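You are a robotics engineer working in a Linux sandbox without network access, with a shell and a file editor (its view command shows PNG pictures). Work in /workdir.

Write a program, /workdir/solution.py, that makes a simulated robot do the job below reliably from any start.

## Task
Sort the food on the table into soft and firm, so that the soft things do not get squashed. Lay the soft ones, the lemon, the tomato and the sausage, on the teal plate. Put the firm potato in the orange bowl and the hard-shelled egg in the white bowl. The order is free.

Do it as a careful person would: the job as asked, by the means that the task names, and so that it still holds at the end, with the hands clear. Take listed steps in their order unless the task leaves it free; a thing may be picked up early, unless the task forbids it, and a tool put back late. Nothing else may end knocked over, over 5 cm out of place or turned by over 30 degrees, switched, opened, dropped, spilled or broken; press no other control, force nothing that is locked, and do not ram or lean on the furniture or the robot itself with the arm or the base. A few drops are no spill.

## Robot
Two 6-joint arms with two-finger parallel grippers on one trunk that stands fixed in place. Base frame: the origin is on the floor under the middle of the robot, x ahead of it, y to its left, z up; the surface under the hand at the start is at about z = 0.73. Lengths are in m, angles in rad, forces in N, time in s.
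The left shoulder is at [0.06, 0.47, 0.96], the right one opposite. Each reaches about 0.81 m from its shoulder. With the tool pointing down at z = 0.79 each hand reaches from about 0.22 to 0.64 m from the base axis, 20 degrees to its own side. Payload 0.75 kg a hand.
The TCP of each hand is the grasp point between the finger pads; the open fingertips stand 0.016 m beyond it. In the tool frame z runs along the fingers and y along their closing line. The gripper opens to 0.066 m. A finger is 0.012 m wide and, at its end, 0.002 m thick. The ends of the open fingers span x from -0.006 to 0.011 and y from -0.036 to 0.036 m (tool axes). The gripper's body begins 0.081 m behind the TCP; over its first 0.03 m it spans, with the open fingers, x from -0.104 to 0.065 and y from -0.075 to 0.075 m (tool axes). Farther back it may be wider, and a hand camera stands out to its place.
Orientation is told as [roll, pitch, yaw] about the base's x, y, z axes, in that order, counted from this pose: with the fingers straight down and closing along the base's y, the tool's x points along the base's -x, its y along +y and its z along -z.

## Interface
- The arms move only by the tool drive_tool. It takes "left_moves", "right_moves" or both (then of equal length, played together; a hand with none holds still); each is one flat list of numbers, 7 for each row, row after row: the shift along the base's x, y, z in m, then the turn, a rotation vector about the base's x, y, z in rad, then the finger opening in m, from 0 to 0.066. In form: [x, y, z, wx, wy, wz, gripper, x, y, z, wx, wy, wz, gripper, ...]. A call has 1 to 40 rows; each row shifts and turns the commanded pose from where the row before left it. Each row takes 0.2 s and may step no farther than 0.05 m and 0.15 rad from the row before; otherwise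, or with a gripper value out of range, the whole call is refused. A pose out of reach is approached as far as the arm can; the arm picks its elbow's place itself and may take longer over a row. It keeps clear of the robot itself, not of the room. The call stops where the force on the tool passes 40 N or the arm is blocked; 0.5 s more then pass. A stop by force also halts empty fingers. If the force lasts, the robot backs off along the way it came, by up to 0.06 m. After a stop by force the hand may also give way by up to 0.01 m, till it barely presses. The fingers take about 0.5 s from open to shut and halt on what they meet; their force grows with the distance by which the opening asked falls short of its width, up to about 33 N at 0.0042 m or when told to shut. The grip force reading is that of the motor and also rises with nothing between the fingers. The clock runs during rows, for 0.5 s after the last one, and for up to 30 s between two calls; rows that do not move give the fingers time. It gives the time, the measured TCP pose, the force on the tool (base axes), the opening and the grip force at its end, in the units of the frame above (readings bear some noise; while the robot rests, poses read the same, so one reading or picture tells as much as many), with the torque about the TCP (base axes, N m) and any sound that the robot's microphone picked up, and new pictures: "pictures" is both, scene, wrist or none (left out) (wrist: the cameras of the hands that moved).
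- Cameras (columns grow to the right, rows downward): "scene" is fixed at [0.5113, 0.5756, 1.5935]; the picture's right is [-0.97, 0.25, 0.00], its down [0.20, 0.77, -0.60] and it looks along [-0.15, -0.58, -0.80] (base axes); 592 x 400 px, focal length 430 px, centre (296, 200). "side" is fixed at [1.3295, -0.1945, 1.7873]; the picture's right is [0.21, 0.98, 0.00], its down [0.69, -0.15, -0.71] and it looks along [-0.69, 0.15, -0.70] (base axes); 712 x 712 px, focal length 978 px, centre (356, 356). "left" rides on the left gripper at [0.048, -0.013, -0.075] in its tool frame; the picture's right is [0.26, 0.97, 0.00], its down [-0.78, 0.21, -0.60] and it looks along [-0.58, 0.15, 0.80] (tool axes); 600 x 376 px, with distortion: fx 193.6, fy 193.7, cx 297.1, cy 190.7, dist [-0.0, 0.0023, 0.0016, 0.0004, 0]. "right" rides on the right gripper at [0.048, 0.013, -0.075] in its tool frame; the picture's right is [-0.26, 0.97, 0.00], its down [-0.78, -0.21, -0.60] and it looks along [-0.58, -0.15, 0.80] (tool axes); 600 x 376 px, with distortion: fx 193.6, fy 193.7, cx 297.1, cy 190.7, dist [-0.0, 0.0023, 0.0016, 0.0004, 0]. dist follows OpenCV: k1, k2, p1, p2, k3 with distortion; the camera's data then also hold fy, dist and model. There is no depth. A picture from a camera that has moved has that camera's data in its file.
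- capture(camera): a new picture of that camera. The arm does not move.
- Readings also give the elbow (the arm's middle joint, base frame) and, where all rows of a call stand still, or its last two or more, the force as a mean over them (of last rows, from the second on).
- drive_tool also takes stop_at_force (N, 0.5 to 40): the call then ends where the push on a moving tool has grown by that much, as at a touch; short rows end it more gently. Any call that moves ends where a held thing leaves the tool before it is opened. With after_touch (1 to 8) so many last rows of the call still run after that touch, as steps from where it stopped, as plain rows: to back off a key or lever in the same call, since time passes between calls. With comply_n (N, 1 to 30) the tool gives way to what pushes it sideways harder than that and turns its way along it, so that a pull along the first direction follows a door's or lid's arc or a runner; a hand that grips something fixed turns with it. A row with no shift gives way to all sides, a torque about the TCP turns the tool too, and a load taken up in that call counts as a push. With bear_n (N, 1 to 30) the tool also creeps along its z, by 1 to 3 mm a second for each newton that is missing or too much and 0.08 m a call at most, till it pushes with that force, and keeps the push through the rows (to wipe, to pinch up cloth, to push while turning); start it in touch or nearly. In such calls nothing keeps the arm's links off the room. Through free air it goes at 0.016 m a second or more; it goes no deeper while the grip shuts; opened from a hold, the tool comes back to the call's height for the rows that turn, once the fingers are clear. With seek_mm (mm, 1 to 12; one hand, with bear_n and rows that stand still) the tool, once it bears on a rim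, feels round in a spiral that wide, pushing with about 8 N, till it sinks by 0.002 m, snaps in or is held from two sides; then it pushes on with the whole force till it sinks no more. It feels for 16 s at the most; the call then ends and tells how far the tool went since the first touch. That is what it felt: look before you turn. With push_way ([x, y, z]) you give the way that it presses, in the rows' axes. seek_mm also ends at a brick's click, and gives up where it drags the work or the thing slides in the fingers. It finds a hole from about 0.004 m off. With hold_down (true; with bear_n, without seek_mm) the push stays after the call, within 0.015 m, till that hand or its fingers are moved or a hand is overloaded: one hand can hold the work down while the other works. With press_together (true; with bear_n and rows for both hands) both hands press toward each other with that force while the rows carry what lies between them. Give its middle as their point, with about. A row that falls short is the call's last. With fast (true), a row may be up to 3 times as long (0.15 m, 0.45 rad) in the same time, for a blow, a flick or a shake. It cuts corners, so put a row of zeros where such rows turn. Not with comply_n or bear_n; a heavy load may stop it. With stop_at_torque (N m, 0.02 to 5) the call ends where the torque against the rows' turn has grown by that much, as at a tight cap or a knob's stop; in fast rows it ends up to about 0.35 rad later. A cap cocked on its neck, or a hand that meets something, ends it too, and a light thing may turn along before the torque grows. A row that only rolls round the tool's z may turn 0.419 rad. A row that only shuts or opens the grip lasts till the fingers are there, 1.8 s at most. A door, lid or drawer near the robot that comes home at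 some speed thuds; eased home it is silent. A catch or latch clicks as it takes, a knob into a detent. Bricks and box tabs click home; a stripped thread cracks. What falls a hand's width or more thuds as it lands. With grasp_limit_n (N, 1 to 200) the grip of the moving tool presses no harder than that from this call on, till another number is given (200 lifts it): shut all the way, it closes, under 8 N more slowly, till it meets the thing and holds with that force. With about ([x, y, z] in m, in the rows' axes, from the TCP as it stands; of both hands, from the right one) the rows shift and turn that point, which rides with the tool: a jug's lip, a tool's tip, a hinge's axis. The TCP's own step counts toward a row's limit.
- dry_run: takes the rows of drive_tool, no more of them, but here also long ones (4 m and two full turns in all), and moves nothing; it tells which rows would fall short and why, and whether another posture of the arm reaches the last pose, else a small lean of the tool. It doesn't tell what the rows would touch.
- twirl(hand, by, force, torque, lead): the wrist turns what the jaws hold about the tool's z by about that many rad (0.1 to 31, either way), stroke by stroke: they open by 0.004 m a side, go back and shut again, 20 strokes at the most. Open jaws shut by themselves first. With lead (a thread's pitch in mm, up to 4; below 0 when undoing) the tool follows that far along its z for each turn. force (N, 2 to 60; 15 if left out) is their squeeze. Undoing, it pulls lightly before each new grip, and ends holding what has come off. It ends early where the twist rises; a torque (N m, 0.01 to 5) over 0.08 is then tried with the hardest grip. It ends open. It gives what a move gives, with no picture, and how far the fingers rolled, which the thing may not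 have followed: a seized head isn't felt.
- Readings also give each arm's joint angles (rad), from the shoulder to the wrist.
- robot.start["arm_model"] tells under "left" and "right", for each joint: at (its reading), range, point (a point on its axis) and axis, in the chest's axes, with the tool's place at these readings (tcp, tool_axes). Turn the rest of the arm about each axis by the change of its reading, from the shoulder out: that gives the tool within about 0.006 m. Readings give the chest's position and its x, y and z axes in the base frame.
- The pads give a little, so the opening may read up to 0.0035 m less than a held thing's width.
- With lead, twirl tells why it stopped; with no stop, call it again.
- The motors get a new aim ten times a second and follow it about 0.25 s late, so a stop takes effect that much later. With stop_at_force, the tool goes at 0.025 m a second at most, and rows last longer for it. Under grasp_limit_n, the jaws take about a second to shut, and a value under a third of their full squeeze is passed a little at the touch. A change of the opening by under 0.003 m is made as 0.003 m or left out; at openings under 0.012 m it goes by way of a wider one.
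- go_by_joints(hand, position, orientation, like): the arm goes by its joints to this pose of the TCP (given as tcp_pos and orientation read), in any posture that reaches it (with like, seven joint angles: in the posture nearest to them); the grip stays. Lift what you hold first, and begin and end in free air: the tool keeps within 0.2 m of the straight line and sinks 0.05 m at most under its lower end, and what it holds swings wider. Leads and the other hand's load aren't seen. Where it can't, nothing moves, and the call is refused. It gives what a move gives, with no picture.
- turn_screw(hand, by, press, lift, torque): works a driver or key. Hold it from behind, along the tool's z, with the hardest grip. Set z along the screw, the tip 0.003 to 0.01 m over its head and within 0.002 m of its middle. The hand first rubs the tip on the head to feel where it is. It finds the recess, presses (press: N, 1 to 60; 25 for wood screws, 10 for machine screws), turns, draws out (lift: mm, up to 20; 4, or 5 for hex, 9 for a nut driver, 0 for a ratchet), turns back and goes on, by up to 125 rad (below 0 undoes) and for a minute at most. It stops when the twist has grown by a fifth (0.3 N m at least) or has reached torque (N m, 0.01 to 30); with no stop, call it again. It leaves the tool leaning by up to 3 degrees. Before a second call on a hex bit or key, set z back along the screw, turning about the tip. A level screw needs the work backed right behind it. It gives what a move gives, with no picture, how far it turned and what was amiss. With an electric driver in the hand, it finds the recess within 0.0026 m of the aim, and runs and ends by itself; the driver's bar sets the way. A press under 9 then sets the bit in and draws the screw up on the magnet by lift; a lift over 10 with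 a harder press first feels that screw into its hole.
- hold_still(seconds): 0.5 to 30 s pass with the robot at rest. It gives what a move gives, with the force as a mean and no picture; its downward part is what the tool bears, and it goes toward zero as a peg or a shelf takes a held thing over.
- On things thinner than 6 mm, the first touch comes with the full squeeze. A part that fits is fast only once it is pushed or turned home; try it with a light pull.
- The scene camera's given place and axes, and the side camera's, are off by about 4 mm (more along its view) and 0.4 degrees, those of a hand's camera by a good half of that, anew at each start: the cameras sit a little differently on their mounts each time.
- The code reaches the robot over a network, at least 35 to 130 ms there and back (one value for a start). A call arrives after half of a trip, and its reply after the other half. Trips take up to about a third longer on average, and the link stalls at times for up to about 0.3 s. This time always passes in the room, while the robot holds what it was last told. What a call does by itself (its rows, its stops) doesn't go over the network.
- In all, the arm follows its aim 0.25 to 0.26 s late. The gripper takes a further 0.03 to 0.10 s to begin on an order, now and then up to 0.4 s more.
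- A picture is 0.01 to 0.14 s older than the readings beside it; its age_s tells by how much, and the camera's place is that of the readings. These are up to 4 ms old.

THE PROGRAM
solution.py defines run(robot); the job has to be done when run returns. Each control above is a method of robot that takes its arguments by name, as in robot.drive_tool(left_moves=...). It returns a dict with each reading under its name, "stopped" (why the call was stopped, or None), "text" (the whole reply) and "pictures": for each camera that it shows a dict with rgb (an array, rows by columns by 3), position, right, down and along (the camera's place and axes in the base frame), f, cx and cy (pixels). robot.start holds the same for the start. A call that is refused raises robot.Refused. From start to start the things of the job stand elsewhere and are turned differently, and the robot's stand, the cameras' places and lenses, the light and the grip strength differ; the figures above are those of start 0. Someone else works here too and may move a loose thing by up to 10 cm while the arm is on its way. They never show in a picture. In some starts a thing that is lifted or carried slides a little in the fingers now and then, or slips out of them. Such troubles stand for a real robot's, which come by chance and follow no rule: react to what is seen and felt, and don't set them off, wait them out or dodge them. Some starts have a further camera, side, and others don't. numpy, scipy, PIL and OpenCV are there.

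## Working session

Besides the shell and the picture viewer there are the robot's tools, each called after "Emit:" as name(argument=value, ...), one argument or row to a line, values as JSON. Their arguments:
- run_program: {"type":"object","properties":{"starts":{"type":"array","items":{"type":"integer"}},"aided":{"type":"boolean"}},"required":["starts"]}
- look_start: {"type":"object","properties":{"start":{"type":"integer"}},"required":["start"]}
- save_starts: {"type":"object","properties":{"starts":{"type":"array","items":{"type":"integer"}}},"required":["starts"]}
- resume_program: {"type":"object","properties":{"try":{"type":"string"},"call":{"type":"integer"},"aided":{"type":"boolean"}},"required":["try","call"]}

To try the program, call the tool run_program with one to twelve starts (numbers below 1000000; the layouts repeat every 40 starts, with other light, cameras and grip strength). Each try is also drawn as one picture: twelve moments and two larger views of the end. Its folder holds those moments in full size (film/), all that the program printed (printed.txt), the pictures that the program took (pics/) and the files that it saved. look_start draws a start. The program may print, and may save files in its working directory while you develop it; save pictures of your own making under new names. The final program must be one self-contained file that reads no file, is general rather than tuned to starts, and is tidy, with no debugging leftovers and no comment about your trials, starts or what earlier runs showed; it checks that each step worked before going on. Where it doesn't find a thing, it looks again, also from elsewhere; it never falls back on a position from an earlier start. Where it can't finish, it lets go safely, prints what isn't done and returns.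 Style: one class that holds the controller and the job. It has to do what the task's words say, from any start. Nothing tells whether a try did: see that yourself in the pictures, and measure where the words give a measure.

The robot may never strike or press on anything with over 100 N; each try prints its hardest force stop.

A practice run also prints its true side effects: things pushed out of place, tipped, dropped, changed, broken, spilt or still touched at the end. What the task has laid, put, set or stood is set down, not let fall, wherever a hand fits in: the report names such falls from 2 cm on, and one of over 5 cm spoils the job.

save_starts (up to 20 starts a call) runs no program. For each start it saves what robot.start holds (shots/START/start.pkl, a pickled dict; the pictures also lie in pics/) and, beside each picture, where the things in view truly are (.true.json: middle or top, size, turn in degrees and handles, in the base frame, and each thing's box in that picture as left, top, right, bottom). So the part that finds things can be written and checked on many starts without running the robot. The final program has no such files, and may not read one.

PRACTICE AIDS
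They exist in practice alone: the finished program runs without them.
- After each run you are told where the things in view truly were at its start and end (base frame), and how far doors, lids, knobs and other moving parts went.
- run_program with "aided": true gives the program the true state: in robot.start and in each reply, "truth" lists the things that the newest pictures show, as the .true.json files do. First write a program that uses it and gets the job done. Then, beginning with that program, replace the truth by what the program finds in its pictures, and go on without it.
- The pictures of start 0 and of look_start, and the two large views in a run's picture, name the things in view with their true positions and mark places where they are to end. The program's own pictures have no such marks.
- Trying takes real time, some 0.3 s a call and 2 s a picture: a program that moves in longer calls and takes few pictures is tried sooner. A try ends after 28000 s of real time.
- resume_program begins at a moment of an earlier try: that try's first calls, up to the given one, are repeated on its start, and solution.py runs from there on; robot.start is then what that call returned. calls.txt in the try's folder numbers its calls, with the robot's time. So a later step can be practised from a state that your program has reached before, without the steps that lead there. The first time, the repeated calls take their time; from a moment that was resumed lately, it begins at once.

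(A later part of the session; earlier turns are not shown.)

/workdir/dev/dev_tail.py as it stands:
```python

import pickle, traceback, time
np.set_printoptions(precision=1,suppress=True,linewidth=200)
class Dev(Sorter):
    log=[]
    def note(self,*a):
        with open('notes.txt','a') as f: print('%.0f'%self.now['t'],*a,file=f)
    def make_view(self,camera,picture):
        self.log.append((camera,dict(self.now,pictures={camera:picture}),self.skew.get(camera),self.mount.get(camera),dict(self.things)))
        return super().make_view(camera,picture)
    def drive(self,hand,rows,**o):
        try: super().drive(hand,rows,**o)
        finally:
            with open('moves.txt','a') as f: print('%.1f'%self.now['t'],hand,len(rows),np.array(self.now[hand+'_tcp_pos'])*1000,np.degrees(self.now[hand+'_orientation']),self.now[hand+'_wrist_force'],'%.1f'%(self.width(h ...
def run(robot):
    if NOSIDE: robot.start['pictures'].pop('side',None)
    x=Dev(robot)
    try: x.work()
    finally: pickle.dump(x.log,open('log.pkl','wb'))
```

View /workdir/runs/027_start93/film.png

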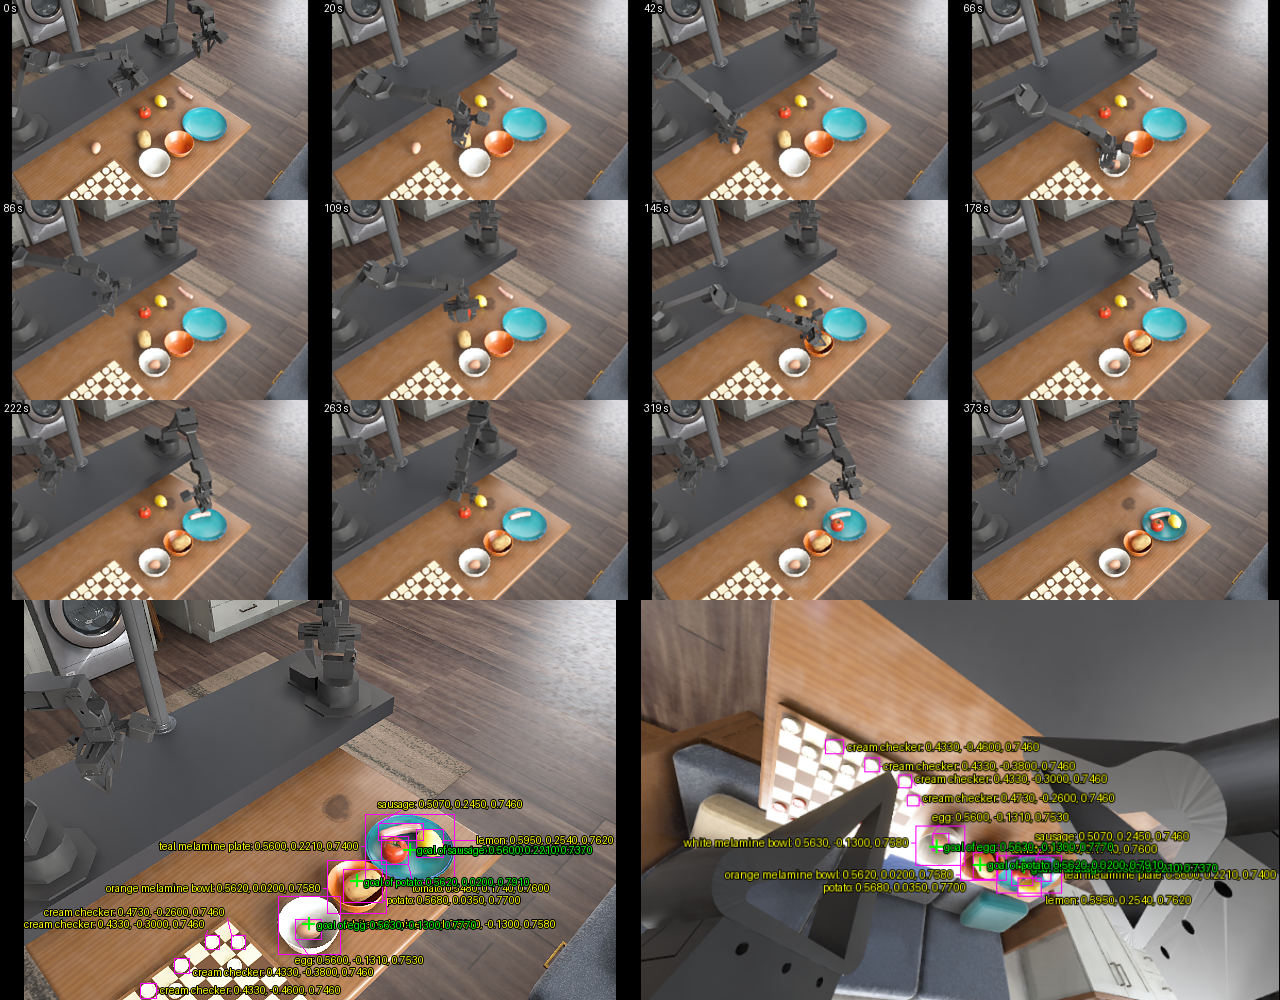

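```bash
cd /workdir; wc -l dev/core.py dev/dev_tail.py; sed -n 1,360p dev/core.py
```

```text
 1048 dev/core.py
   19 dev/dev_tail.py
 1067 total
"""Sorts the food: the soft things onto the teal plate, the potato and the egg into their bowls."""
from types import SimpleNamespace as Record

import cv2
import numpy as np
from scipy.optimize import least_squares
from scipy.spatial import Delaunay, cKDTree
from scipy.spatial.transform import Rotation

TABLE = 0.73
FLOOR = TABLE + .004        # inside of the plate and the bowls
DECK = .87                  # top of the robot's grey platform
WHITE = (255, 255, 255)

# half: half axes, the long one first; height: of the middle (of a vessel: the rim) over its support;
# tones: the colour from shade to glare; spread: how far a colour may stray from these.
KINDS = {
    'plate': Record(half=(.111, .111, .012), height=.019, spread=.16,
                    tones=[(35, 105, 114), (63, 182, 189), (95, 235, 240), (160, 245, 247)]),
    'orange bowl': Record(half=(.0675, .0675, .058), height=.056, spread=.12,
                          tones=[(123, 39, 13), (191, 72, 24), (223, 107, 44), (243, 148, 85), (252, 200, 150)]),
    'white bowl': Record(half=(.0675, .0675, .058), height=.056, spread=.06,
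                         tones=[(115, 108, 98), (191, 183, 170), (222, 219, 209), WHITE]),
    'tomato': Record(half=(.0333, .0333, .029), height=.028, spread=.12,
                     tones=[(90, 25, 14), (152, 50, 28), (224, 82, 44), (252, 127, 92)]),
    'lemon': Record(half=(.041, .0295, .029), height=.0285, spread=.11,
                    tones=[(122, 88, 18), (195, 158, 33), (230, 200, 62), (245, 235, 125), (253, 254, 200), WHITE]),
    'potato': Record(half=(.047, .0335, .0275), height=.027, spread=.055,
                     tones=[(85, 58, 30), (154, 117, 71), (192, 150, 95), (224, 186, 123), (242, 213, 149),
                            (252, 242, 182), WHITE]),
    'sausage': Record(half=(.059, .0123, .012), height=.012, spread=.05,
                      tones=[(117, 80, 65), (196, 149, 133), (226, 181, 164), (243, 205, 189), WHITE]),
    'egg': Record(half=(.028, .0215, .0215), height=.021, spread=.045,
                  tones=[(85, 56, 40), (151, 106, 81), (191, 139, 110), (224, 174, 141), (242, 205, 173),
                         (252, 237, 210), WHITE]),
}
VESSELS = ('plate', 'orange bowl', 'white bowl')

# squeeze: N; back: how far the TCP stays short of the thing's middle; spot: the wished place from the
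# vessel's middle, away from the shoulder and across. What rolls most comes last.
JOB = {
    'egg': Record(vessel='white bowl', squeeze=7, back=.006, spot=(0, 0)),
    'potato': Record(vessel='orange bowl', squeeze=18, back=.008, spot=(0, 0)),
    'sausage': Record(vessel='plate', squeeze=1, back=.007, spot=(-.055, 0)),
    'tomato': Record(vessel='plate', squeeze=4.5, back=.02, spot=(.015, -.046)),
    'lemon': Record(vessel='plate', squeeze=4.5, back=.003, spot=(.015, .046)),
}
ATTEMPTS = 7                # for each thing

HANDS = {'left': 1, 'right': -1}
DOWN = np.diag([-1., 1, -1])
UP = np.array([0, 0, 1.])
OPEN = .066
WRIST = .2                  # from the TCP back to the wrist's centre
ARM = .606                  # upper arm and forearm together
STRETCH = .59               # from the shoulder to the wrist's centre, at the most
BEND = .25                  # of the wrist, at the least: a straight one may flip over
CLEAR = TABLE + .14         # a height at which the empty hand passes over everything
JOINTS = [0, 1, 3, 4, 5, 6]
PLAY = np.array([.0035, .023, .011, .004, .006, .006])      # how far friction holds each joint back
# Edges of an open finger as the hand's camera sees them, its bulk, and the face of the gripper's body.
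FINGER_EDGES = np.array([[(-.025, .0394, -.05), (-.0036, .0336, .01)], [(-.002, .033, .0155), (.004, .033, .0155)],
                         [(.0092, .0367, .012), (.0155, .0511, -.02)]])
FINGER = np.array([[(x, y, z) for x in xs] for y, z, xs in (
    (.035, .016, (-.004, .007)), (.041, 0, (-.007, .011)), (.051, -.02, (-.014, .016)), (.07, -.05, (-.03, .022)))])
BODY = np.array([(x, y, -.081) for x in np.linspace(-.104, .065, 6) for y in np.linspace(-.075, .075, 5)])


class Setback(Exception):
    """A step did not work out; the thing has to be looked for and taken anew."""


class Sorter:
    def __init__(self, robot):
        self.robot = robot
        self.now = robot.start
        self.lag = {hand: np.zeros(6) for hand in HANDS}        # of the joints behind their command
        self.skew = {hand: np.zeros(3) for hand in HANDS}       # true turn of the hand from its reading
        self.mount = {hand: np.zeros(3) for hand in HANDS}      # true place of its camera from the given one
        self.reach = dict.fromkeys(HANDS, .56)                  # the stretch from which the hand begins to lean
        self.opening = dict.fromkeys(HANDS, OPEN)
        self.tables = self.colour_tables()
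        self.things = {}                                        # where each thing is thought to be
        self.settled = {}                                       # as seen from close by, where they are to stay
        self.unsure = set()
        self.refuted = {name: [] for name in KINDS}
        self.attempts = dict.fromkeys(JOB, 0)
        self.on_table = []                                      # places that are known to be on the table

    # ------------------------------------------------------------------ geometry

    @staticmethod
    def turn(vector):
        return Rotation.from_rotvec(vector).as_matrix()

    @staticmethod
    def between(first, second):
        return Rotation.from_matrix(second @ first.T).as_rotvec()

    @staticmethod
    def unit(v):
        return v / np.maximum(np.linalg.norm(v, axis=-1, keepdims=True), 1e-12)

    @staticmethod
    def wrap(angle, middle=0., period=2 * np.pi):
        return middle + (angle - middle + period / 2) % period - period / 2

    @staticmethod
    def apart(first, second):
        return np.linalg.norm((first.centre - second.centre)[:2])

    def lying(self, name, centre, yaw):
        return Record(name=name, centre=np.array(centre, float), axes=self.turn(yaw * UP), bend=0., size=1.)

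    @staticmethod
    def heading(thing):
        return np.arctan2(thing.axes[1, 0], thing.axes[0, 0])

    @staticmethod
    def skin(thing, ball):
        """Points of the unit ball as points on the thing, from its middle; the sausage is blunt and bent."""
        points = ball * KINDS[thing.name].half
        if thing.name == 'sausage':
            t = ball[..., 0] ** 2
            points[..., 1:] *= np.sqrt(1 + t + t ** 2 + t ** 3 + t ** 4)[..., None]
            points[..., 1] += thing.bend * t
        return points * thing.size @ thing.axes.T

    def ground(self, points):
        """Height of the table or the vessel under each point."""
        height = np.full(points.shape[:-1], TABLE)
        for name in VESSELS:
            if name in self.things:
                kind = KINDS[name]
                out = np.linalg.norm(points[..., :2] - self.things[name].centre[:2], axis=-1) / kind.half[0]
                height = np.where(out < 1, FLOOR + (TABLE + kind.height - FLOOR) * out ** 3.5, height)
        return height

    def room(self, points, ignore):
        """Least distance from the points to the things on the table; vessels count as filled."""
        least = .1
        for name, thing in self.things.items():
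            if name in ignore:
                continue
            offset, half = points - thing.centre, np.array(KINDS[name].half)
            if name in VESSELS:
                gap = np.maximum(np.linalg.norm(offset[..., :2], axis=-1) - half[0], offset[..., 2])
            else:
                core = (half[0] - half[1]) * thing.axes[:, 0]
                along = np.clip(offset @ core / (core @ core + 1e-12), -1, 1)
                gap = np.linalg.norm(offset - along[..., None] * core, axis=-1) - half[1]
            least = min(least, gap.min())
        return least

    def lies_in(self, thing, vessel):
        return self.apart(thing, self.things[vessel]) < KINDS[vessel].half[0] - .02

    @staticmethod
    def fingers(points, opening):
        one = points - [0, (OPEN - opening) / 2, 0]
        return np.stack([one, one * [1, -1, 1]])

    def hand_points(self, opening):
        finger = np.linspace(FINGER[:-1], FINGER[1:], 6).reshape(-1, 3)
        return np.concatenate([*self.fingers(finger, opening), BODY])

    # ------------------------------------------------------------------ arms

    def reading(self, hand):
        tool = Rotation.from_euler('xyz', self.now[hand + '_orientation']).as_matrix() @ DOWN
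        return np.array(self.now[hand + '_tcp_pos']), tool

    def sag(self, hand, point):
        """The turn from the hand's reading to its true pose; it swings round with the arm."""
        return self.turn(self.turn(self.bearing(hand, point) * UP) @ self.skew[hand])

    def pose(self, hand):
        point, tool = self.reading(hand)
        return point, self.sag(hand, point) @ tool

    def learn(self, hand, skew):
        """Takes in a further skew that the pictures showed, given in the tool's axes."""
        point, tool = self.pose(hand)
        self.skew[hand] = np.clip(self.skew[hand] + self.turn(-self.bearing(hand, point) * UP) @ tool[:, :2] @ skew[:2], -.12, .12)

    def width(self, hand):
        return self.now[hand + '_gripper_width']

    def shoulder(self, hand):
        return np.add(self.robot.start['arm_model'][hand]['point'][1], self.robot.start['chest position'])

    def bearing(self, hand, point):
        way = point - self.shoulder(hand)
        return np.arctan2(way[1], way[0])

    def leaning(self, hand, point, yaw, *backs):
        """The most upright tool that points at the point from each of these distances; None if there is none."""
        way, bearing = point - self.shoulder(hand), self.bearing(hand, point)
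        tilts = np.arange(0, 1, .02)
        along = np.stack([np.sin(tilts) * np.cos(bearing), np.sin(tilts) * np.sin(bearing), -np.cos(tilts)], -1)
        wrists = np.array([way - (WRIST + back) * along for back in backs])
        stretch = np.linalg.norm(wrists, axis=-1)
        bend = np.arccos(-wrists[..., 2] / stretch) - np.arccos(np.minimum(stretch / ARM, 1)) - tilts
        possible = ((stretch < STRETCH) & (bend > BEND)).all(0)
        if not possible.any():
            return None
        tilt = tilts[np.argmin(np.where(possible, np.maximum(stretch.max(0) - self.reach[hand] - .025 * tilts, 0), 1))]
        return self.turn(tilt * np.array([np.sin(bearing), -np.cos(bearing), 0])) @ self.turn(yaw * UP) @ DOWN

    def facing(self, hand, point, *backs):
        return self.leaning(hand, point, self.bearing(hand, point), *backs)

    @staticmethod
    def tilt(tool):
        return np.arccos(np.clip(-tool[2, 2], -1, 1))

    def stance(self, hand, point, tool):
        """A pose as position, lean and yaw, the yaw counted the way round that the wrist can turn."""
        lean = self.unit(np.cross(tool[:, 2], UP)) * self.tilt(tool)
        flat = self.turn(-lean) @ tool @ DOWN
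        return np.r_[point, lean, self.wrap(np.arctan2(flat[1, 0], flat[0, 0]), self.bearing(hand, point))]

    def route(self, hand, point, tool, leg):
        """The poses on the straight way from where the hand is, both ends included."""
        start, end = self.stance(hand, *self.pose(hand)), self.stance(hand, point, tool)
        legs = int(max(np.linalg.norm(end[:3] - start[:3]), .1 * abs(end[6] - start[6])) / leg) + 1
        return [(via[:3], self.turn(via[3:6]) @ self.turn(via[6] * UP) @ DOWN) for via in np.linspace(start, end, legs + 1)]

    def forward(self, hand, angles):
        model = self.robot.start['arm_model'][hand]
        frame, shift = np.eye(3), np.array(self.robot.start['chest position'], float)
        axes, points = [], []
        for joint, angle in zip(JOINTS, angles):
            axis, point = np.array(model['axis'][joint]), np.array(model['point'][joint])
            axes.append(frame @ axis)
            points.append(frame @ point + shift)
            swing = self.turn(axis * (angle - model['at'][joint]))
            shift, frame = shift + frame @ (point - swing @ point), frame @ swing
        tcp = frame @ model['tcp'] + shift
        jacobian = np.vstack([np.cross(axes, tcp - np.array(points)).T, np.transpose(axes)])
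        return tcp, frame @ np.transpose(model['tool_axes']), jacobian

    def inverse(self, hand, point, tool):
        angles = np.array(self.now[hand + '_joint angles'])[JOINTS]
        for _ in range(60):
            tcp, axes, jacobian = self.forward(hand, angles)
            miss = np.r_[point - tcp, self.between(axes, tool)]
            if np.abs(miss).max() < 2e-5:
                return angles
            change = np.linalg.solve(jacobian.T @ jacobian + 1e-5 * np.eye(6), jacobian.T @ miss)
            angles = angles + change * min(1, .3 / np.abs(change).max())
        raise Setback(f'the {hand} hand does not reach {point.round(2)}')

    def drive(self, hand, rows, **options):
        moves = [float(x) for row in rows for x in (*row, self.opening[hand])]
        try:
            self.now = self.robot.drive_tool(**{hand + '_moves': moves}, **options)
        except self.robot.Refused as refusal:
            raise Setback(f'a move of the {hand} arm was refused: {refusal}') from refusal
        if self.now['stopped']:
            self.lag[hand] = np.zeros(6)
            if 'force' in self.now['stopped']:
                self.reach[hand] = max(self.reach[hand] - .01, .53)     # a stretched arm takes its friction for a push
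            raise Setback(self.now['stopped'])

    def step(self, hand, point, tool, pace):
        """One straight move; it first takes up the play of the joints that change direction."""
        here, there = self.inverse(hand, *self.reading(hand)), self.inverse(hand, point, self.sag(hand, point).T @ tool)
        change, lag = there - here, self.lag[hand]
        slack = .8 * PLAY * np.sign(change) - lag
        lead = lag + slack * (slack * change > 0) * np.clip(np.abs(change) / .002, 0, 1)
        poses = [self.forward(hand, angles) for angles in (here + lag, here + lead, there + lead)]
        rows = []
        for (start, first, _), (end, second, _), stride in zip(poses, poses[1:], (.04, pace)):
            twist = np.r_[end - start, self.between(first, second)]
            count = int(np.clip(np.ceil(max(np.linalg.norm(twist[:3]) / stride, np.linalg.norm(twist[3:]) / .12)), 1, 36))
            rows += [twist / count] * count
        self.drive(hand, rows)
        self.lag[hand] = np.clip(there + lead - self.inverse(hand, *self.reading(hand)), -PLAY, PLAY)

    def move(self, hand, point, tool, within=.004, pace=.03, tries=3):
        for via in self.route(hand, point, tool, .14)[1:-1]:
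            self.step(hand, *via, pace)
        for _ in range(tries):
            self.step(hand, point, tool, pace)
            if np.linalg.norm(point - self.pose(hand)[0]) < within:
                break

    def set_fingers(self, hand, opening, **options):
        self.opening[hand] = opening
        self.drive(hand, np.zeros((2, 6)), **options)

    def let_go(self, hand, opening):
        """Opens the fingers. They ignore an order under 3 mm, so round a wide thing they may have to shut more first."""
        free = min(opening - .001, self.width(hand) + .005)
        self.set_fingers(hand, opening)
        for force in (5, 6, 7, 10, 20, 30):
            if self.width(hand) < free:
                self.drive(hand, np.zeros((4, 6)))
            if self.width(hand) >= free:
                return
            self.note('STUCK', self.width(hand), force)
            self.set_fingers(hand, 0, grasp_limit_n=force)
            self.set_fingers(hand, opening)

    def rise(self, hand):
        """Draws the fingers up from round whatever lies between them, then lifts the hand clear of everything."""
        point, tool = self.pose(hand)
        if point[2] < CLEAR - .02:
            point = point + .04 * self.unit(UP - tool[:, 1] * tool[2, 1])
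            self.move(hand, point, tool, pace=.008, tries=1)
        if point[2] < CLEAR - .005:
            self.move(hand, np.r_[point[:2], CLEAR], tool, within=.01, pace=.015)

    def regard(self, hand, point, distance):
        """Points the hand at the point from that distance."""
        tool = self.facing(hand, point, distance)
        if tool is None:
            raise Setback(f'the {hand} hand does not reach {point.round(2)}')
        self.move(hand, point - distance * tool[:, 2], tool, within=.01, pace=.015)

    def park(self, hand):
        side = HANDS[hand]
        rest = np.array([.2, .3 * side, 1.08])
        if np.linalg.norm(self.pose(hand)[0] - rest) > .04:
            self.rise(hand)
            self.move(hand, rest, self.turn(-.8 * side * UP) @ DOWN, pace=.04, tries=1)

    # ------------------------------------------------------------------ pictures

    @staticmethod
    def tint(rgb):
        rgb = np.asarray(rgb, np.float32)
        top = rgb.max(-1)
        return np.stack([(rgb[..., 0] - rgb[..., 1]) / (top + 8), (rgb[..., 1] - rgb[..., 2]) / (top + 8), top / 700], -1)

    def colour_tables(self):
        """For each kind of thing, how much each colour looks like it."""
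        levels = np.arange(2, 256, 4)
        cube = self.tint(np.stack(np.meshgrid(levels, levels, levels, indexing='ij'), -1)).reshape(-1, 3)
        tables = {}
        for name, kind in KINDS.items():
            path = np.concatenate([np.linspace(a, b, 20) for a, b in zip(kind.tones, kind.tones[1:])])
            distance = cKDTree(self.tint(path)).query(cube)[0] / kind.spread
            telling = 1 if name == 'white bowl' else np.clip(.5 + 4 * np.hypot(cube[:, 0], cube[:, 1]), 0, 1)
            tables[name] = (telling / (1 + distance ** 4)).astype(np.float32)
        tables['lemon'] *= 1 - .7 * tables['potato']
        return tables

    def look(self, camera):
        if camera in HANDS:
            self.drive(camera, np.zeros((1, 6)), pictures='wrist')
        reply = self.now if camera in HANDS else self.robot.capture(camera=camera)
        return self.make_view(camera, reply['pictures'][camera])

    def overview(self):
        return [self.look(camera) for camera in self.robot.start['pictures'] if camera not in HANDS]

    def make_view(self, camera, picture):
        """A picture with its geometry, the fingers masked out and the colours balanced on the robot's grey."""
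```

```bash
cd /workdir; sed -n 360,720p dev/core.py
```

```text
        """A picture with its geometry, the fingers masked out and the colours balanced on the robot's grey."""
        rgb = cv2.GaussianBlur(picture['rgb'], (0, 0), .7).astype(np.float32)
        view = Record(
            eye=np.array(picture['position'], float), axes=np.array([picture[k] for k in ('right', 'down', 'along')], float),
            focal=np.array([picture['f'], picture.get('fy', picture['f'])]),
            middle=np.array([picture['cx'], picture['cy']]) - .5, lens=picture.get('dist', np.zeros(5)),
            rgb=rgb, free=np.ones(rgb.shape[:2], np.float32))
        if camera in HANDS:
            view.tcp, view.tool = self.pose(camera)
            read = self.reading(camera)[1]
            view.mount, view.aim = (view.eye - view.tcp) @ read + self.mount[camera], view.axes @ read
            self.skewed(view, np.zeros(3))
            bulk = np.concatenate([FINGER_EDGES.reshape(-1, 3), *FINGER[2:], [(-.04, .04, -.07), (0, .08, -.07)]])
            for finger in self.fingers(bulk, self.width(camera)):
                self.cover(view.free, view, view.tcp + finger @ view.tool.T)
            grey, usual = rgb[view.free == 0], (1.05, 1, .97)
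        else:
            deck = np.stack(np.meshgrid(np.arange(0, .14, .005), np.arange(-.35, .35, .005), DECK), -1).reshape(-1, 3)
            grey, usual = self.sample(rgb, self.project(view, deck)), (1.014, 1, 1.018)
        grey = grey[(grey.min(-1) > 20) & (grey.max(-1) < 250)]
        gain = np.clip(usual / np.median(grey / grey[:, 1:2], 0), .85, 1.18) if len(grey) > 50 else 1
        rgb = np.minimum(rgb * (1 + (gain - 1) * np.minimum((255 - rgb) / 20, 1)), 255).astype(np.float32)
        level = rgb.astype(np.int32) >> 2
        view.code = level[..., 0] << 12 | level[..., 1] << 6 | level[..., 2]
        view.lab = cv2.cvtColor(rgb / 255, cv2.COLOR_RGB2Lab)
        return view

    def skewed(self, view, skew):
        """Turns a hand's camera about the TCP by what the hand truly stands off its reading."""
        tool = view.tool @ self.turn(skew)
        view.eye, view.axes = view.tcp + tool @ view.mount, view.aim @ tool.T
        return view

    def cover(self, mask, view, points):
        hull = cv2.convexHull(self.project(view, points).round().astype(np.int32))
        cv2.fillPoly(mask, [hull], 0)
        cv2.polylines(mask, [hull], True, 0, 3)

    @staticmethod
    def project(view, points):
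        c = (points - view.eye) @ view.axes.T
        depth = np.maximum(c[..., 2], 1e-3)
        x, y = np.clip(c[..., 0] / depth, -3, 3), np.clip(c[..., 1] / depth, -3, 3)
        k1, k2, p1, p2, k3 = view.lens
        r = np.minimum(x * x + y * y, 4)
        gain = 1 + r * (k1 + r * (k2 + r * k3))
        bent = [x * gain + 2 * p1 * x * y + p2 * (r + 2 * x * x), y * gain + p1 * (r + 2 * y * y) + 2 * p2 * x * y]
        return np.stack(bent, -1) * view.focal + view.middle

    @staticmethod
    def sample(image, pixels):
        flat = pixels.reshape(-1, 2).astype(np.float32)
        rows = np.pad(flat, ((0, -len(flat) % 1024), (0, 0))).reshape(-1, 1024, 2)
        values = cv2.remap(image, rows, None, cv2.INTER_LINEAR)
        return values.reshape((-1,) + image.shape[2:])[:len(flat)].reshape(pixels.shape[:-1] + image.shape[2:])

    def calibrate(self, hand):
        """Finds where the hand's camera truly sits, from the edges of the open fingers."""
        view = self.look(hand)
        smooth = cv2.GaussianBlur(np.sqrt(view.rgb.astype(np.float32)), (0, 0), .7)
        edges = np.sqrt((cv2.Sobel(smooth, -1, 1, 0) ** 2 + cv2.Sobel(smooth, -1, 0, 1) ** 2).sum(-1))
        lines = self.fingers(FINGER_EDGES, OPEN).reshape(-1, 2, 3) @ view.tool.T + view.tcp
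        counts = [14, 5, 14] * 2
        points = np.concatenate([np.linspace(*line, count) for line, count in zip(lines, counts)])
        ahead = points + .01 * np.repeat(lines[:, 1] - lines[:, 0], counts, 0)
        steps = np.arange(-7, 8) * .001
        shifts = np.stack(np.meshgrid(steps, steps, steps), -1).reshape(-1, 3)
        strength = self.sample(np.sqrt(cv2.GaussianBlur(edges, (0, 0), 1.2)), self.project(view, points - shifts[:, None]))
        shift = shifts[np.argmax(strength.mean(-1) - 550 * (shifts ** 2).sum(-1))]
        for _ in range(2):
            pixels = self.project(view, points - shift)
            normal = self.unit(self.project(view, ahead - shift) - pixels)[:, ::-1] * [1, -1]
            offsets = np.linspace(-2.5, 2.5, 21)
            profile = self.sample(edges, pixels[:, None] + normal[:, None] * offsets[:, None])
            weight = np.maximum(profile - .7 * profile.max(-1, keepdims=True), 1e-6)
            found = pixels + normal * (weight @ offsets / weight.sum(-1))[:, None]
            clear = (profile.max(-1) > 2) & (np.abs(offsets[profile.argmax(-1)]) < 2.4)
            shift = least_squares(lambda s: np.r_[((self.project(view, points - s) - found) * normal).sum(-1) * clear, s / .005],
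                                  shift, loss='soft_l1', f_scale=.4, x_scale=.001).x
        self.mount[hand] = self.mount[hand] + shift @ view.tool

    # ------------------------------------------------------------------ finding things

    def silhouette(self, view, thing, count=24):
        """Points where the camera's rays graze the thing; its centre may be a list of centres."""
        eye = (view.eye - thing.centre) @ thing.axes / KINDS[thing.name].half
        far = np.maximum(np.linalg.norm(eye, axis=-1, keepdims=True), 1.05)
        toward = self.unit(eye)
        across = self.unit(np.cross(toward, [1, 0, 0]))
        angle = np.linspace(0, 2 * np.pi, count, endpoint=False)[:, None]
        ring = np.cos(angle) * across[..., None, :] + np.sin(angle) * np.cross(toward, across)[..., None, :]
        ring = (toward / far)[..., None, :] + ring * np.sqrt(1 - far ** -2)[..., None, :]
        if thing.name in VESSELS:
            ring = np.where(ring[..., 2:] > 0, self.unit(ring * [1, 1, 0]), ring)
        return thing.centre[..., None, :] + self.skin(thing, ring)

    def outline(self, view, thing, count):
        """The thing's outline in the picture, with outward normals and pixels per metre."""
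        points = self.silhouette(view, thing, count)
        rim = self.project(view, points)
        normal = self.unit((np.roll(rim, -1, -2) - np.roll(rim, 1, -2))[..., ::-1] * [1, -1])
        normal *= np.sign((normal * (rim - rim.mean(-2, keepdims=True))).sum((-1, -2), keepdims=True))
        return rim, normal, view.focal[0] / np.maximum((points - view.eye) @ view.axes[2], .03)

    def rate(self, view, thing, likeness):
        """How well the thing explains the picture: its colour inside, not outside, and an edge all round."""
        rim, normal, scale = self.outline(view, thing, 48 if thing.name in VESSELS else 24)
        band = normal * np.maximum(.004 * scale, 2)[..., None]
        inner, outer = rim - band, rim + band
        seen = self.sample(view.free, inner) * self.sample(view.free, outer)

        def average(values, weight):
            return (values * weight).sum(-1) / (weight.sum(-1) + .03 * weight.shape[-1])

        body = np.concatenate([inner, (inner + rim.mean(-2, keepdims=True)) / 2], -2)
        inside = average(self.sample(likeness, body), self.sample(view.free, body))
        outside = average(self.sample(likeness, outer) + self.sample(likeness, outer + band), seen) / 2
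        step = np.linalg.norm(self.sample(view.lab, inner) - self.sample(view.lab, outer), axis=-1)
        contrast = average(np.minimum(step / 20, 1), seen)
        return inside * (contrast - .5 * outside) * np.minimum(seen.mean(-1) / (.2 if thing.name in VESSELS else .6), 1)

    def score_map(self, view, name, grid):
        """The best rating at each place of the grid, and the yaw that gives it."""
        likeness = self.tables[name][view.code]
        core = KINDS[name].half[1] * .7 * np.array([[0, 0, 0], [1, 0, 0], [-1, 0, 0], [0, 1, 0], [0, -1, 0]])
        pixels = self.project(view, grid[..., None, :] + core)
        hopeful = self.sample(likeness * view.free, pixels).sum(-1) > .3 * self.sample(view.free, pixels).sum(-1) + .1
        score, turned = np.zeros(grid.shape[:2], np.float32), np.zeros(grid.shape[:2])
        if hopeful.any():
            count = {'sausage': 24, 'potato': 8, 'lemon': 6, 'egg': 6}.get(name, 1)
            yaws = np.arange(count) * np.pi / count
            rated = np.array([self.rate(view, self.lying(name, grid[hopeful], yaw), likeness) for yaw in yaws])
            score[hopeful], turned[hopeful] = rated.max(0), yaws[rated.argmax(0)]
        return score, turned

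    def vacant(self, view, name, grid):
        """Weights that count against the places where the picture shows another known thing."""
        mask = np.ones_like(view.free)
        for other, thing in self.things.items():
            if name in JOB and other not in (name, JOB[name].vessel, *self.unsure):
                heart = Record(**{**vars(thing), 'size': .9 if other in VESSELS else .6})
                if ((thing.centre - view.eye) @ view.axes[2]) > .05:
                    self.cover(mask, view, self.silhouette(view, heart))
        return .4 + .6 * self.sample(mask, self.project(view, grid))

    def places(self, name, low, high, pitch):
        """A grid of places where the thing's middle would lie."""
        axes = [np.arange(a, b, pitch) for a, b in zip(low, high)]
        grid = np.stack(np.meshgrid(*axes, [TABLE], indexing='ij'), -1)[:, :, 0]
        grid[..., 2] = (TABLE if name in VESSELS else self.ground(grid)) + KINDS[name].height
        return grid

    @staticmethod
    def spread_out(score, inner, outer):
        """The best score between inner and outer grid steps from each place."""
        steps = np.arange(-outer, outer + 1)
        away = np.hypot(steps[:, None], steps)
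        return cv2.dilate(score, ((away >= inner) & (away <= outer)).astype(np.uint8))

    def search(self, views, name):
        """The likeliest place of the thing on the whole table and its score; patterns that repeat count less."""
        pitch = .004
        grid = self.places(name, (.16, -.56), (.84, .56), pitch)
        maps = [self.score_map(view, name, grid) for view in views]
        scores = []
        for view, (score, _) in zip(views, maps):
            score = np.maximum(score, 0) * self.vacant(view, name, grid)
            if name in JOB:
                score -= .7 * self.spread_out(score, int(max(.04, KINDS[name].half[0]) / pitch), int(.09 / pitch))
            scores.append(np.maximum(score, 0))
        total = np.mean([self.spread_out(score, 0, 3) for score in scores], 0)
        rank = total * (total >= self.spread_out(total, 0, int(KINDS[name].half[0] / pitch)))
        for place in self.refuted[name]:
            rank[np.linalg.norm(grid - place, axis=-1) < .04] *= .4
        peak = np.unravel_index(rank.argmax(), rank.shape)
        near = np.linalg.norm(grid - grid[peak], axis=-1) < .025
        bests = [np.unravel_index((score * near).argmax(), score.shape) for score in scores]
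        weights = np.array([score[best] * near[best] for score, best in zip(scores, bests)]) ** 2
        centre = np.average([grid[peak]] + [grid[best] for best in bests], 0, np.r_[1e-9, weights])
        clearest = weights.argmax()
        self.note_total = total, grid
        return self.lying(name, centre, maps[clearest][1][bests[clearest]]), total[peak]

    def spot(self, view, name, around, reach):
        """The thing as this view shows it near a place, and its score."""
        grid = self.places(name, around[:2] - reach, around[:2] + reach, .003)
        score, yaw = self.score_map(view, name, grid)
        away = np.linalg.norm((grid - around)[..., :2], axis=-1)
        best = np.unravel_index(np.argmax(score * self.vacant(view, name, grid) - away - (away > reach)), score.shape)
        return self.lying(name, grid[best], yaw[best]), score[best]

    def trace(self, view, thing, reach):
        """Follows the thing's true edge within reach of its expected outline."""
        count = 120 if thing.name in VESSELS else 72
        rim, normal, scale = self.outline(view, thing, count)
        offsets = np.linspace(-reach, reach, 41)
        way = normal[:, None]
        pixels = rim[:, None] + (scale[:, None] * offsets)[..., None] * way
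        likeness = self.tables[thing.name][view.code]
        step = np.linalg.norm(self.sample(view.lab, pixels - way) - self.sample(view.lab, pixels + way), axis=-1)
        free = self.sample(view.free, pixels - 2 * way) * self.sample(view.free, pixels + 2 * way) > .99
        fading = self.sample(likeness, pixels - 3 * way) - self.sample(likeness, pixels + 3 * way)
        gain = np.where(free, np.sqrt(step) * (1 + .5 * fading), 2) - .5 * (offsets / reach) ** 2
        kink = .5 * ((offsets[:, None] - offsets) / .0012) ** 2
        total, choices = np.zeros(len(offsets)), []
        for row in np.concatenate([gain] * 3):
            options = total - kink
            choices.append(options.argmax(1))
            total = options.max(1) + row
        path = [total.argmax()]
        for choice in choices[:0:-1]:
            path.append(choice[path[-1]])
        taken = np.arange(count), np.array(path[::-1][count:2 * count])
        return Record(view=view, edge=pixels[taken], normal=normal, scale=scale, free=free[taken],
                      weight=np.minimum(step[taken] / 10, 1) * free[taken])

    def misfit(self, sighting, thing, skew):
        """How far the traced edge lies outside the thing's outline, in metres."""
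        view = self.skewed(sighting.view, skew)
        rim = self.project(view, self.silhouette(view, thing, len(sighting.edge)))
        return ((sighting.edge - rim) * sighting.normal).sum(-1) / sighting.scale

    def fit(self, sightings, thing, skew, height):
        """The thing's pose and the hand's skew that suit all sightings; a held thing has no known height."""
        held = height is None
        doubts = np.r_[.02, .02, .02 if held else .001, .5, .01, .003 if held or thing.name in VESSELS else .025,
                       np.array([.04, .04, .005]) / (100 if held else 1)]
        expected = np.r_[thing.centre[:2], thing.centre[2] if held else height, 0, 0, 1, 0, 0, 0]

        def moved(x):
            return Record(name=thing.name, centre=x[:3], axes=thing.axes @ self.turn(x[3] * UP), bend=x[4], size=x[5])

        def residuals(x):
            edges = np.concatenate([self.misfit(s, moved(x), x[6:]) * s.weight / .001 for s in sightings])
            return np.r_[.4 * edges / (1 + edges ** 2) ** .25, (x - expected) / doubts]

        start = np.r_[thing.centre, 0, thing.bend, thing.size, skew]
        x = least_squares(residuals, start, x_scale=[.001] * 3 + [.03, .001] + [.01] * 4, max_nfev=20).x
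        return moved(x), x[6:]

    def refine(self, view, thing, skew, sightings, height):
        """Adds this view to the sightings and fits the thing to them."""
        sightings.append(None)
        for reach in (.009, .005):
            sightings[-1] = self.trace(self.skewed(view, skew), thing, reach)
            thing, skew = self.fit(sightings, thing, skew, height)
        self.skewed(view, skew)
        return thing, skew

    def agreement(self, sighting, thing, skew):
        """The share of the visible outline that lies on a clear edge."""
        good = np.minimum(1.5 * sighting.weight, 1) / (1 + (self.misfit(sighting, thing, skew) / .0025) ** 4)
        return good.sum() / max(sighting.free.sum(), (.15 if thing.name in VESSELS else .6) * len(good))

    def recognise(self, view, name, around, reach):
        """The thing near a place, if colour and outline suit it and no other food better; else None."""
        seen, score = self.spot(view, name, around, reach)
        if score < .15 or (name in JOB and score < max(self.spot(view, other, seen.centre, .01)[1]
                                                       for other in JOB if other != name) - .1):
            self.note('  not', name, 'score %.2f' % score)
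            return None
        sightings = []
        seen, skew = self.refine(view, seen, np.zeros(3), sightings, seen.centre[2])
        agreement = self.agreement(sightings[0], seen, skew)
        self.skewed(view, np.zeros(3))
        self.note('  sees', name, 'score %.2f agree %.2f' % (score, agreement), 'moved', (seen.centre - around) * 1000)
        return seen if agreement > .55 and agreement + score > .9 else None

    def bulges(self, sighting, thing, skew, tool, aside):
        """How far the thing's two flanks stand out from its expected shape, that far aside from its middle."""
        out = self.misfit(sighting, thing, skew)
        x, y, _ = ((self.silhouette(sighting.view, thing, len(out)) - thing.centre) @ tool).T
        near = np.exp(-((x - aside) / .009) ** 2) * (sighting.weight + .02)
        return np.array([np.average(out, weights=near * (side * y > 0) + 1e-9) for side in (1, -1)])

    def survey(self):
        """Finds all things with the fixed cameras."""
        views = self.overview()
        for name in KINDS:
            seen, score = self.search(views, name)
            self.note('survey', name, seen.centre * 1000, 'score %.2f' % score)
            if name in self.settled and (score < .3 or self.apart(seen, self.settled[name]) < .035):
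                seen, score = self.settled[name], 1
            self.things[name] = seen
            self.unsure = self.unsure - {name} if score > .2 else self.unsure | {name}
            if score > .3 and len(self.on_table) < len(KINDS):
                self.on_table.append(seen.centre[:2])

    def seek(self, name):
        """Looks from several places with the hands' cameras for a thing that the fixed ones hardly show."""
        best = .25
        for hand, side in HANDS.items():
            for x, y in ((.28, .33), (.28, .08), (.45, .08), (.45, .33)):
                lookout = np.array([x, y * side, TABLE + .22])
                self.move(hand, lookout, self.leaning(hand, lookout, 0, 0), tries=1)
                seen, score = self.search([self.look(hand)], name)
                self.note('seek', name, hand, seen.centre * 1000, 'score %.2f' % score)
                if score > best:
                    self.things[name], best = seen, score
            self.park(hand)

    def refute(self, name, trouble):
        """Makes later searches doubt the thing's present place."""
        self.refuted[name].append(self.things[name].centre)
        self.settled.pop(name, None)
        return Setback(f'the {name} {trouble}')

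    def hover(self, hand, name, aim, spare=None):
        """Brings the hand's camera over the thing and finds it and its neighbours anew; aim gives the tool for it."""
        for _ in range(4):
            thing, tool = self.things[name], aim()
            if tool is None:
                raise self.refute(name, f'is out of the reach of the {hand} hand')
            self.rise(hand)
            self.move(hand, thing.centre - .14 * tool[:, 2], tool, within=.015)
            view = self.look(hand)
            seen = self.recognise(view, name, thing.centre, .13)
            if seen is None:
                raise self.refute(name, 'is not where it was seen')
            self.things[name] = seen
            self.unsure.discard(name)
            if name in JOB:
                self.cover(view.free, view, self.silhouette(view, seen))
            for other, known in self.things.items():
                if other not in (name, spare) and self.apart(known, seen) < .12 + KINDS[other].half[0]:
                    self.things[other] = self.recognise(view, other, known.centre, .04) or known
            again = aim()
            if again is not None and self.apart(seen, thing) < .03 and np.linalg.norm(self.between(tool, again)) < .5:
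                return
        raise Setback(f'the {name} is seen at a new place each time')

    def sight(self, hand, thing, skew, sightings, height):
        """Takes one more picture of a thing under the hand, and fits it and the hand's skew to all of them."""
        view = self.skewed(self.look(hand), skew)
        seen, score = self.spot(view, thing.name, thing.centre, .02)
        if score > .1:
            thing.centre = seen.centre
        thing, skew = self.refine(view, thing, skew, sightings, height)
        agreement = self.agreement(sightings[-1], thing, skew)
        self.note('  sight', thing.name, 'score %.2f agree %.2f' % (score, agreement), 'skew', np.degrees(skew), 'size %.3f' % thing.size, (thing.centre - view.tcp) @ view.tool * 1000)
        if agreement < .5:
            raise Setback(f'the {thing.name} was lost from sight')
        self.things[thing.name] = thing
        return thing, skew

    def near_side(self, hand, vessel):
        """The middle of a bowl, or a place on the plate that lies a bowl's radius behind its near rim."""
        centre = self.things[vessel].centre
        return centre - self.turn(self.bearing(hand, centre) * UP)[:, 0] * (KINDS[vessel].half[0] - .065)

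    def visit(self, hand, name):
        """Measures a vessel, and the hand's skew over it, while the hand is still empty."""
        surveyed = self.things[name]
        try:
            self.hover(hand, name, lambda: self.facing(hand, self.things[name].centre, .14))
            vessel, skew, sightings = self.things[name], np.zeros(3), []
            for above in (.16, .09):
                self.regard(hand, self.near_side(hand, name), above)
                vessel, skew = self.sight(hand, vessel, skew, sightings, TABLE + KINDS[name].height)
            self.learn(hand, skew)
            self.note('visit', name, vessel.centre * 1000, 'skew', np.degrees(self.skew[hand]))
```

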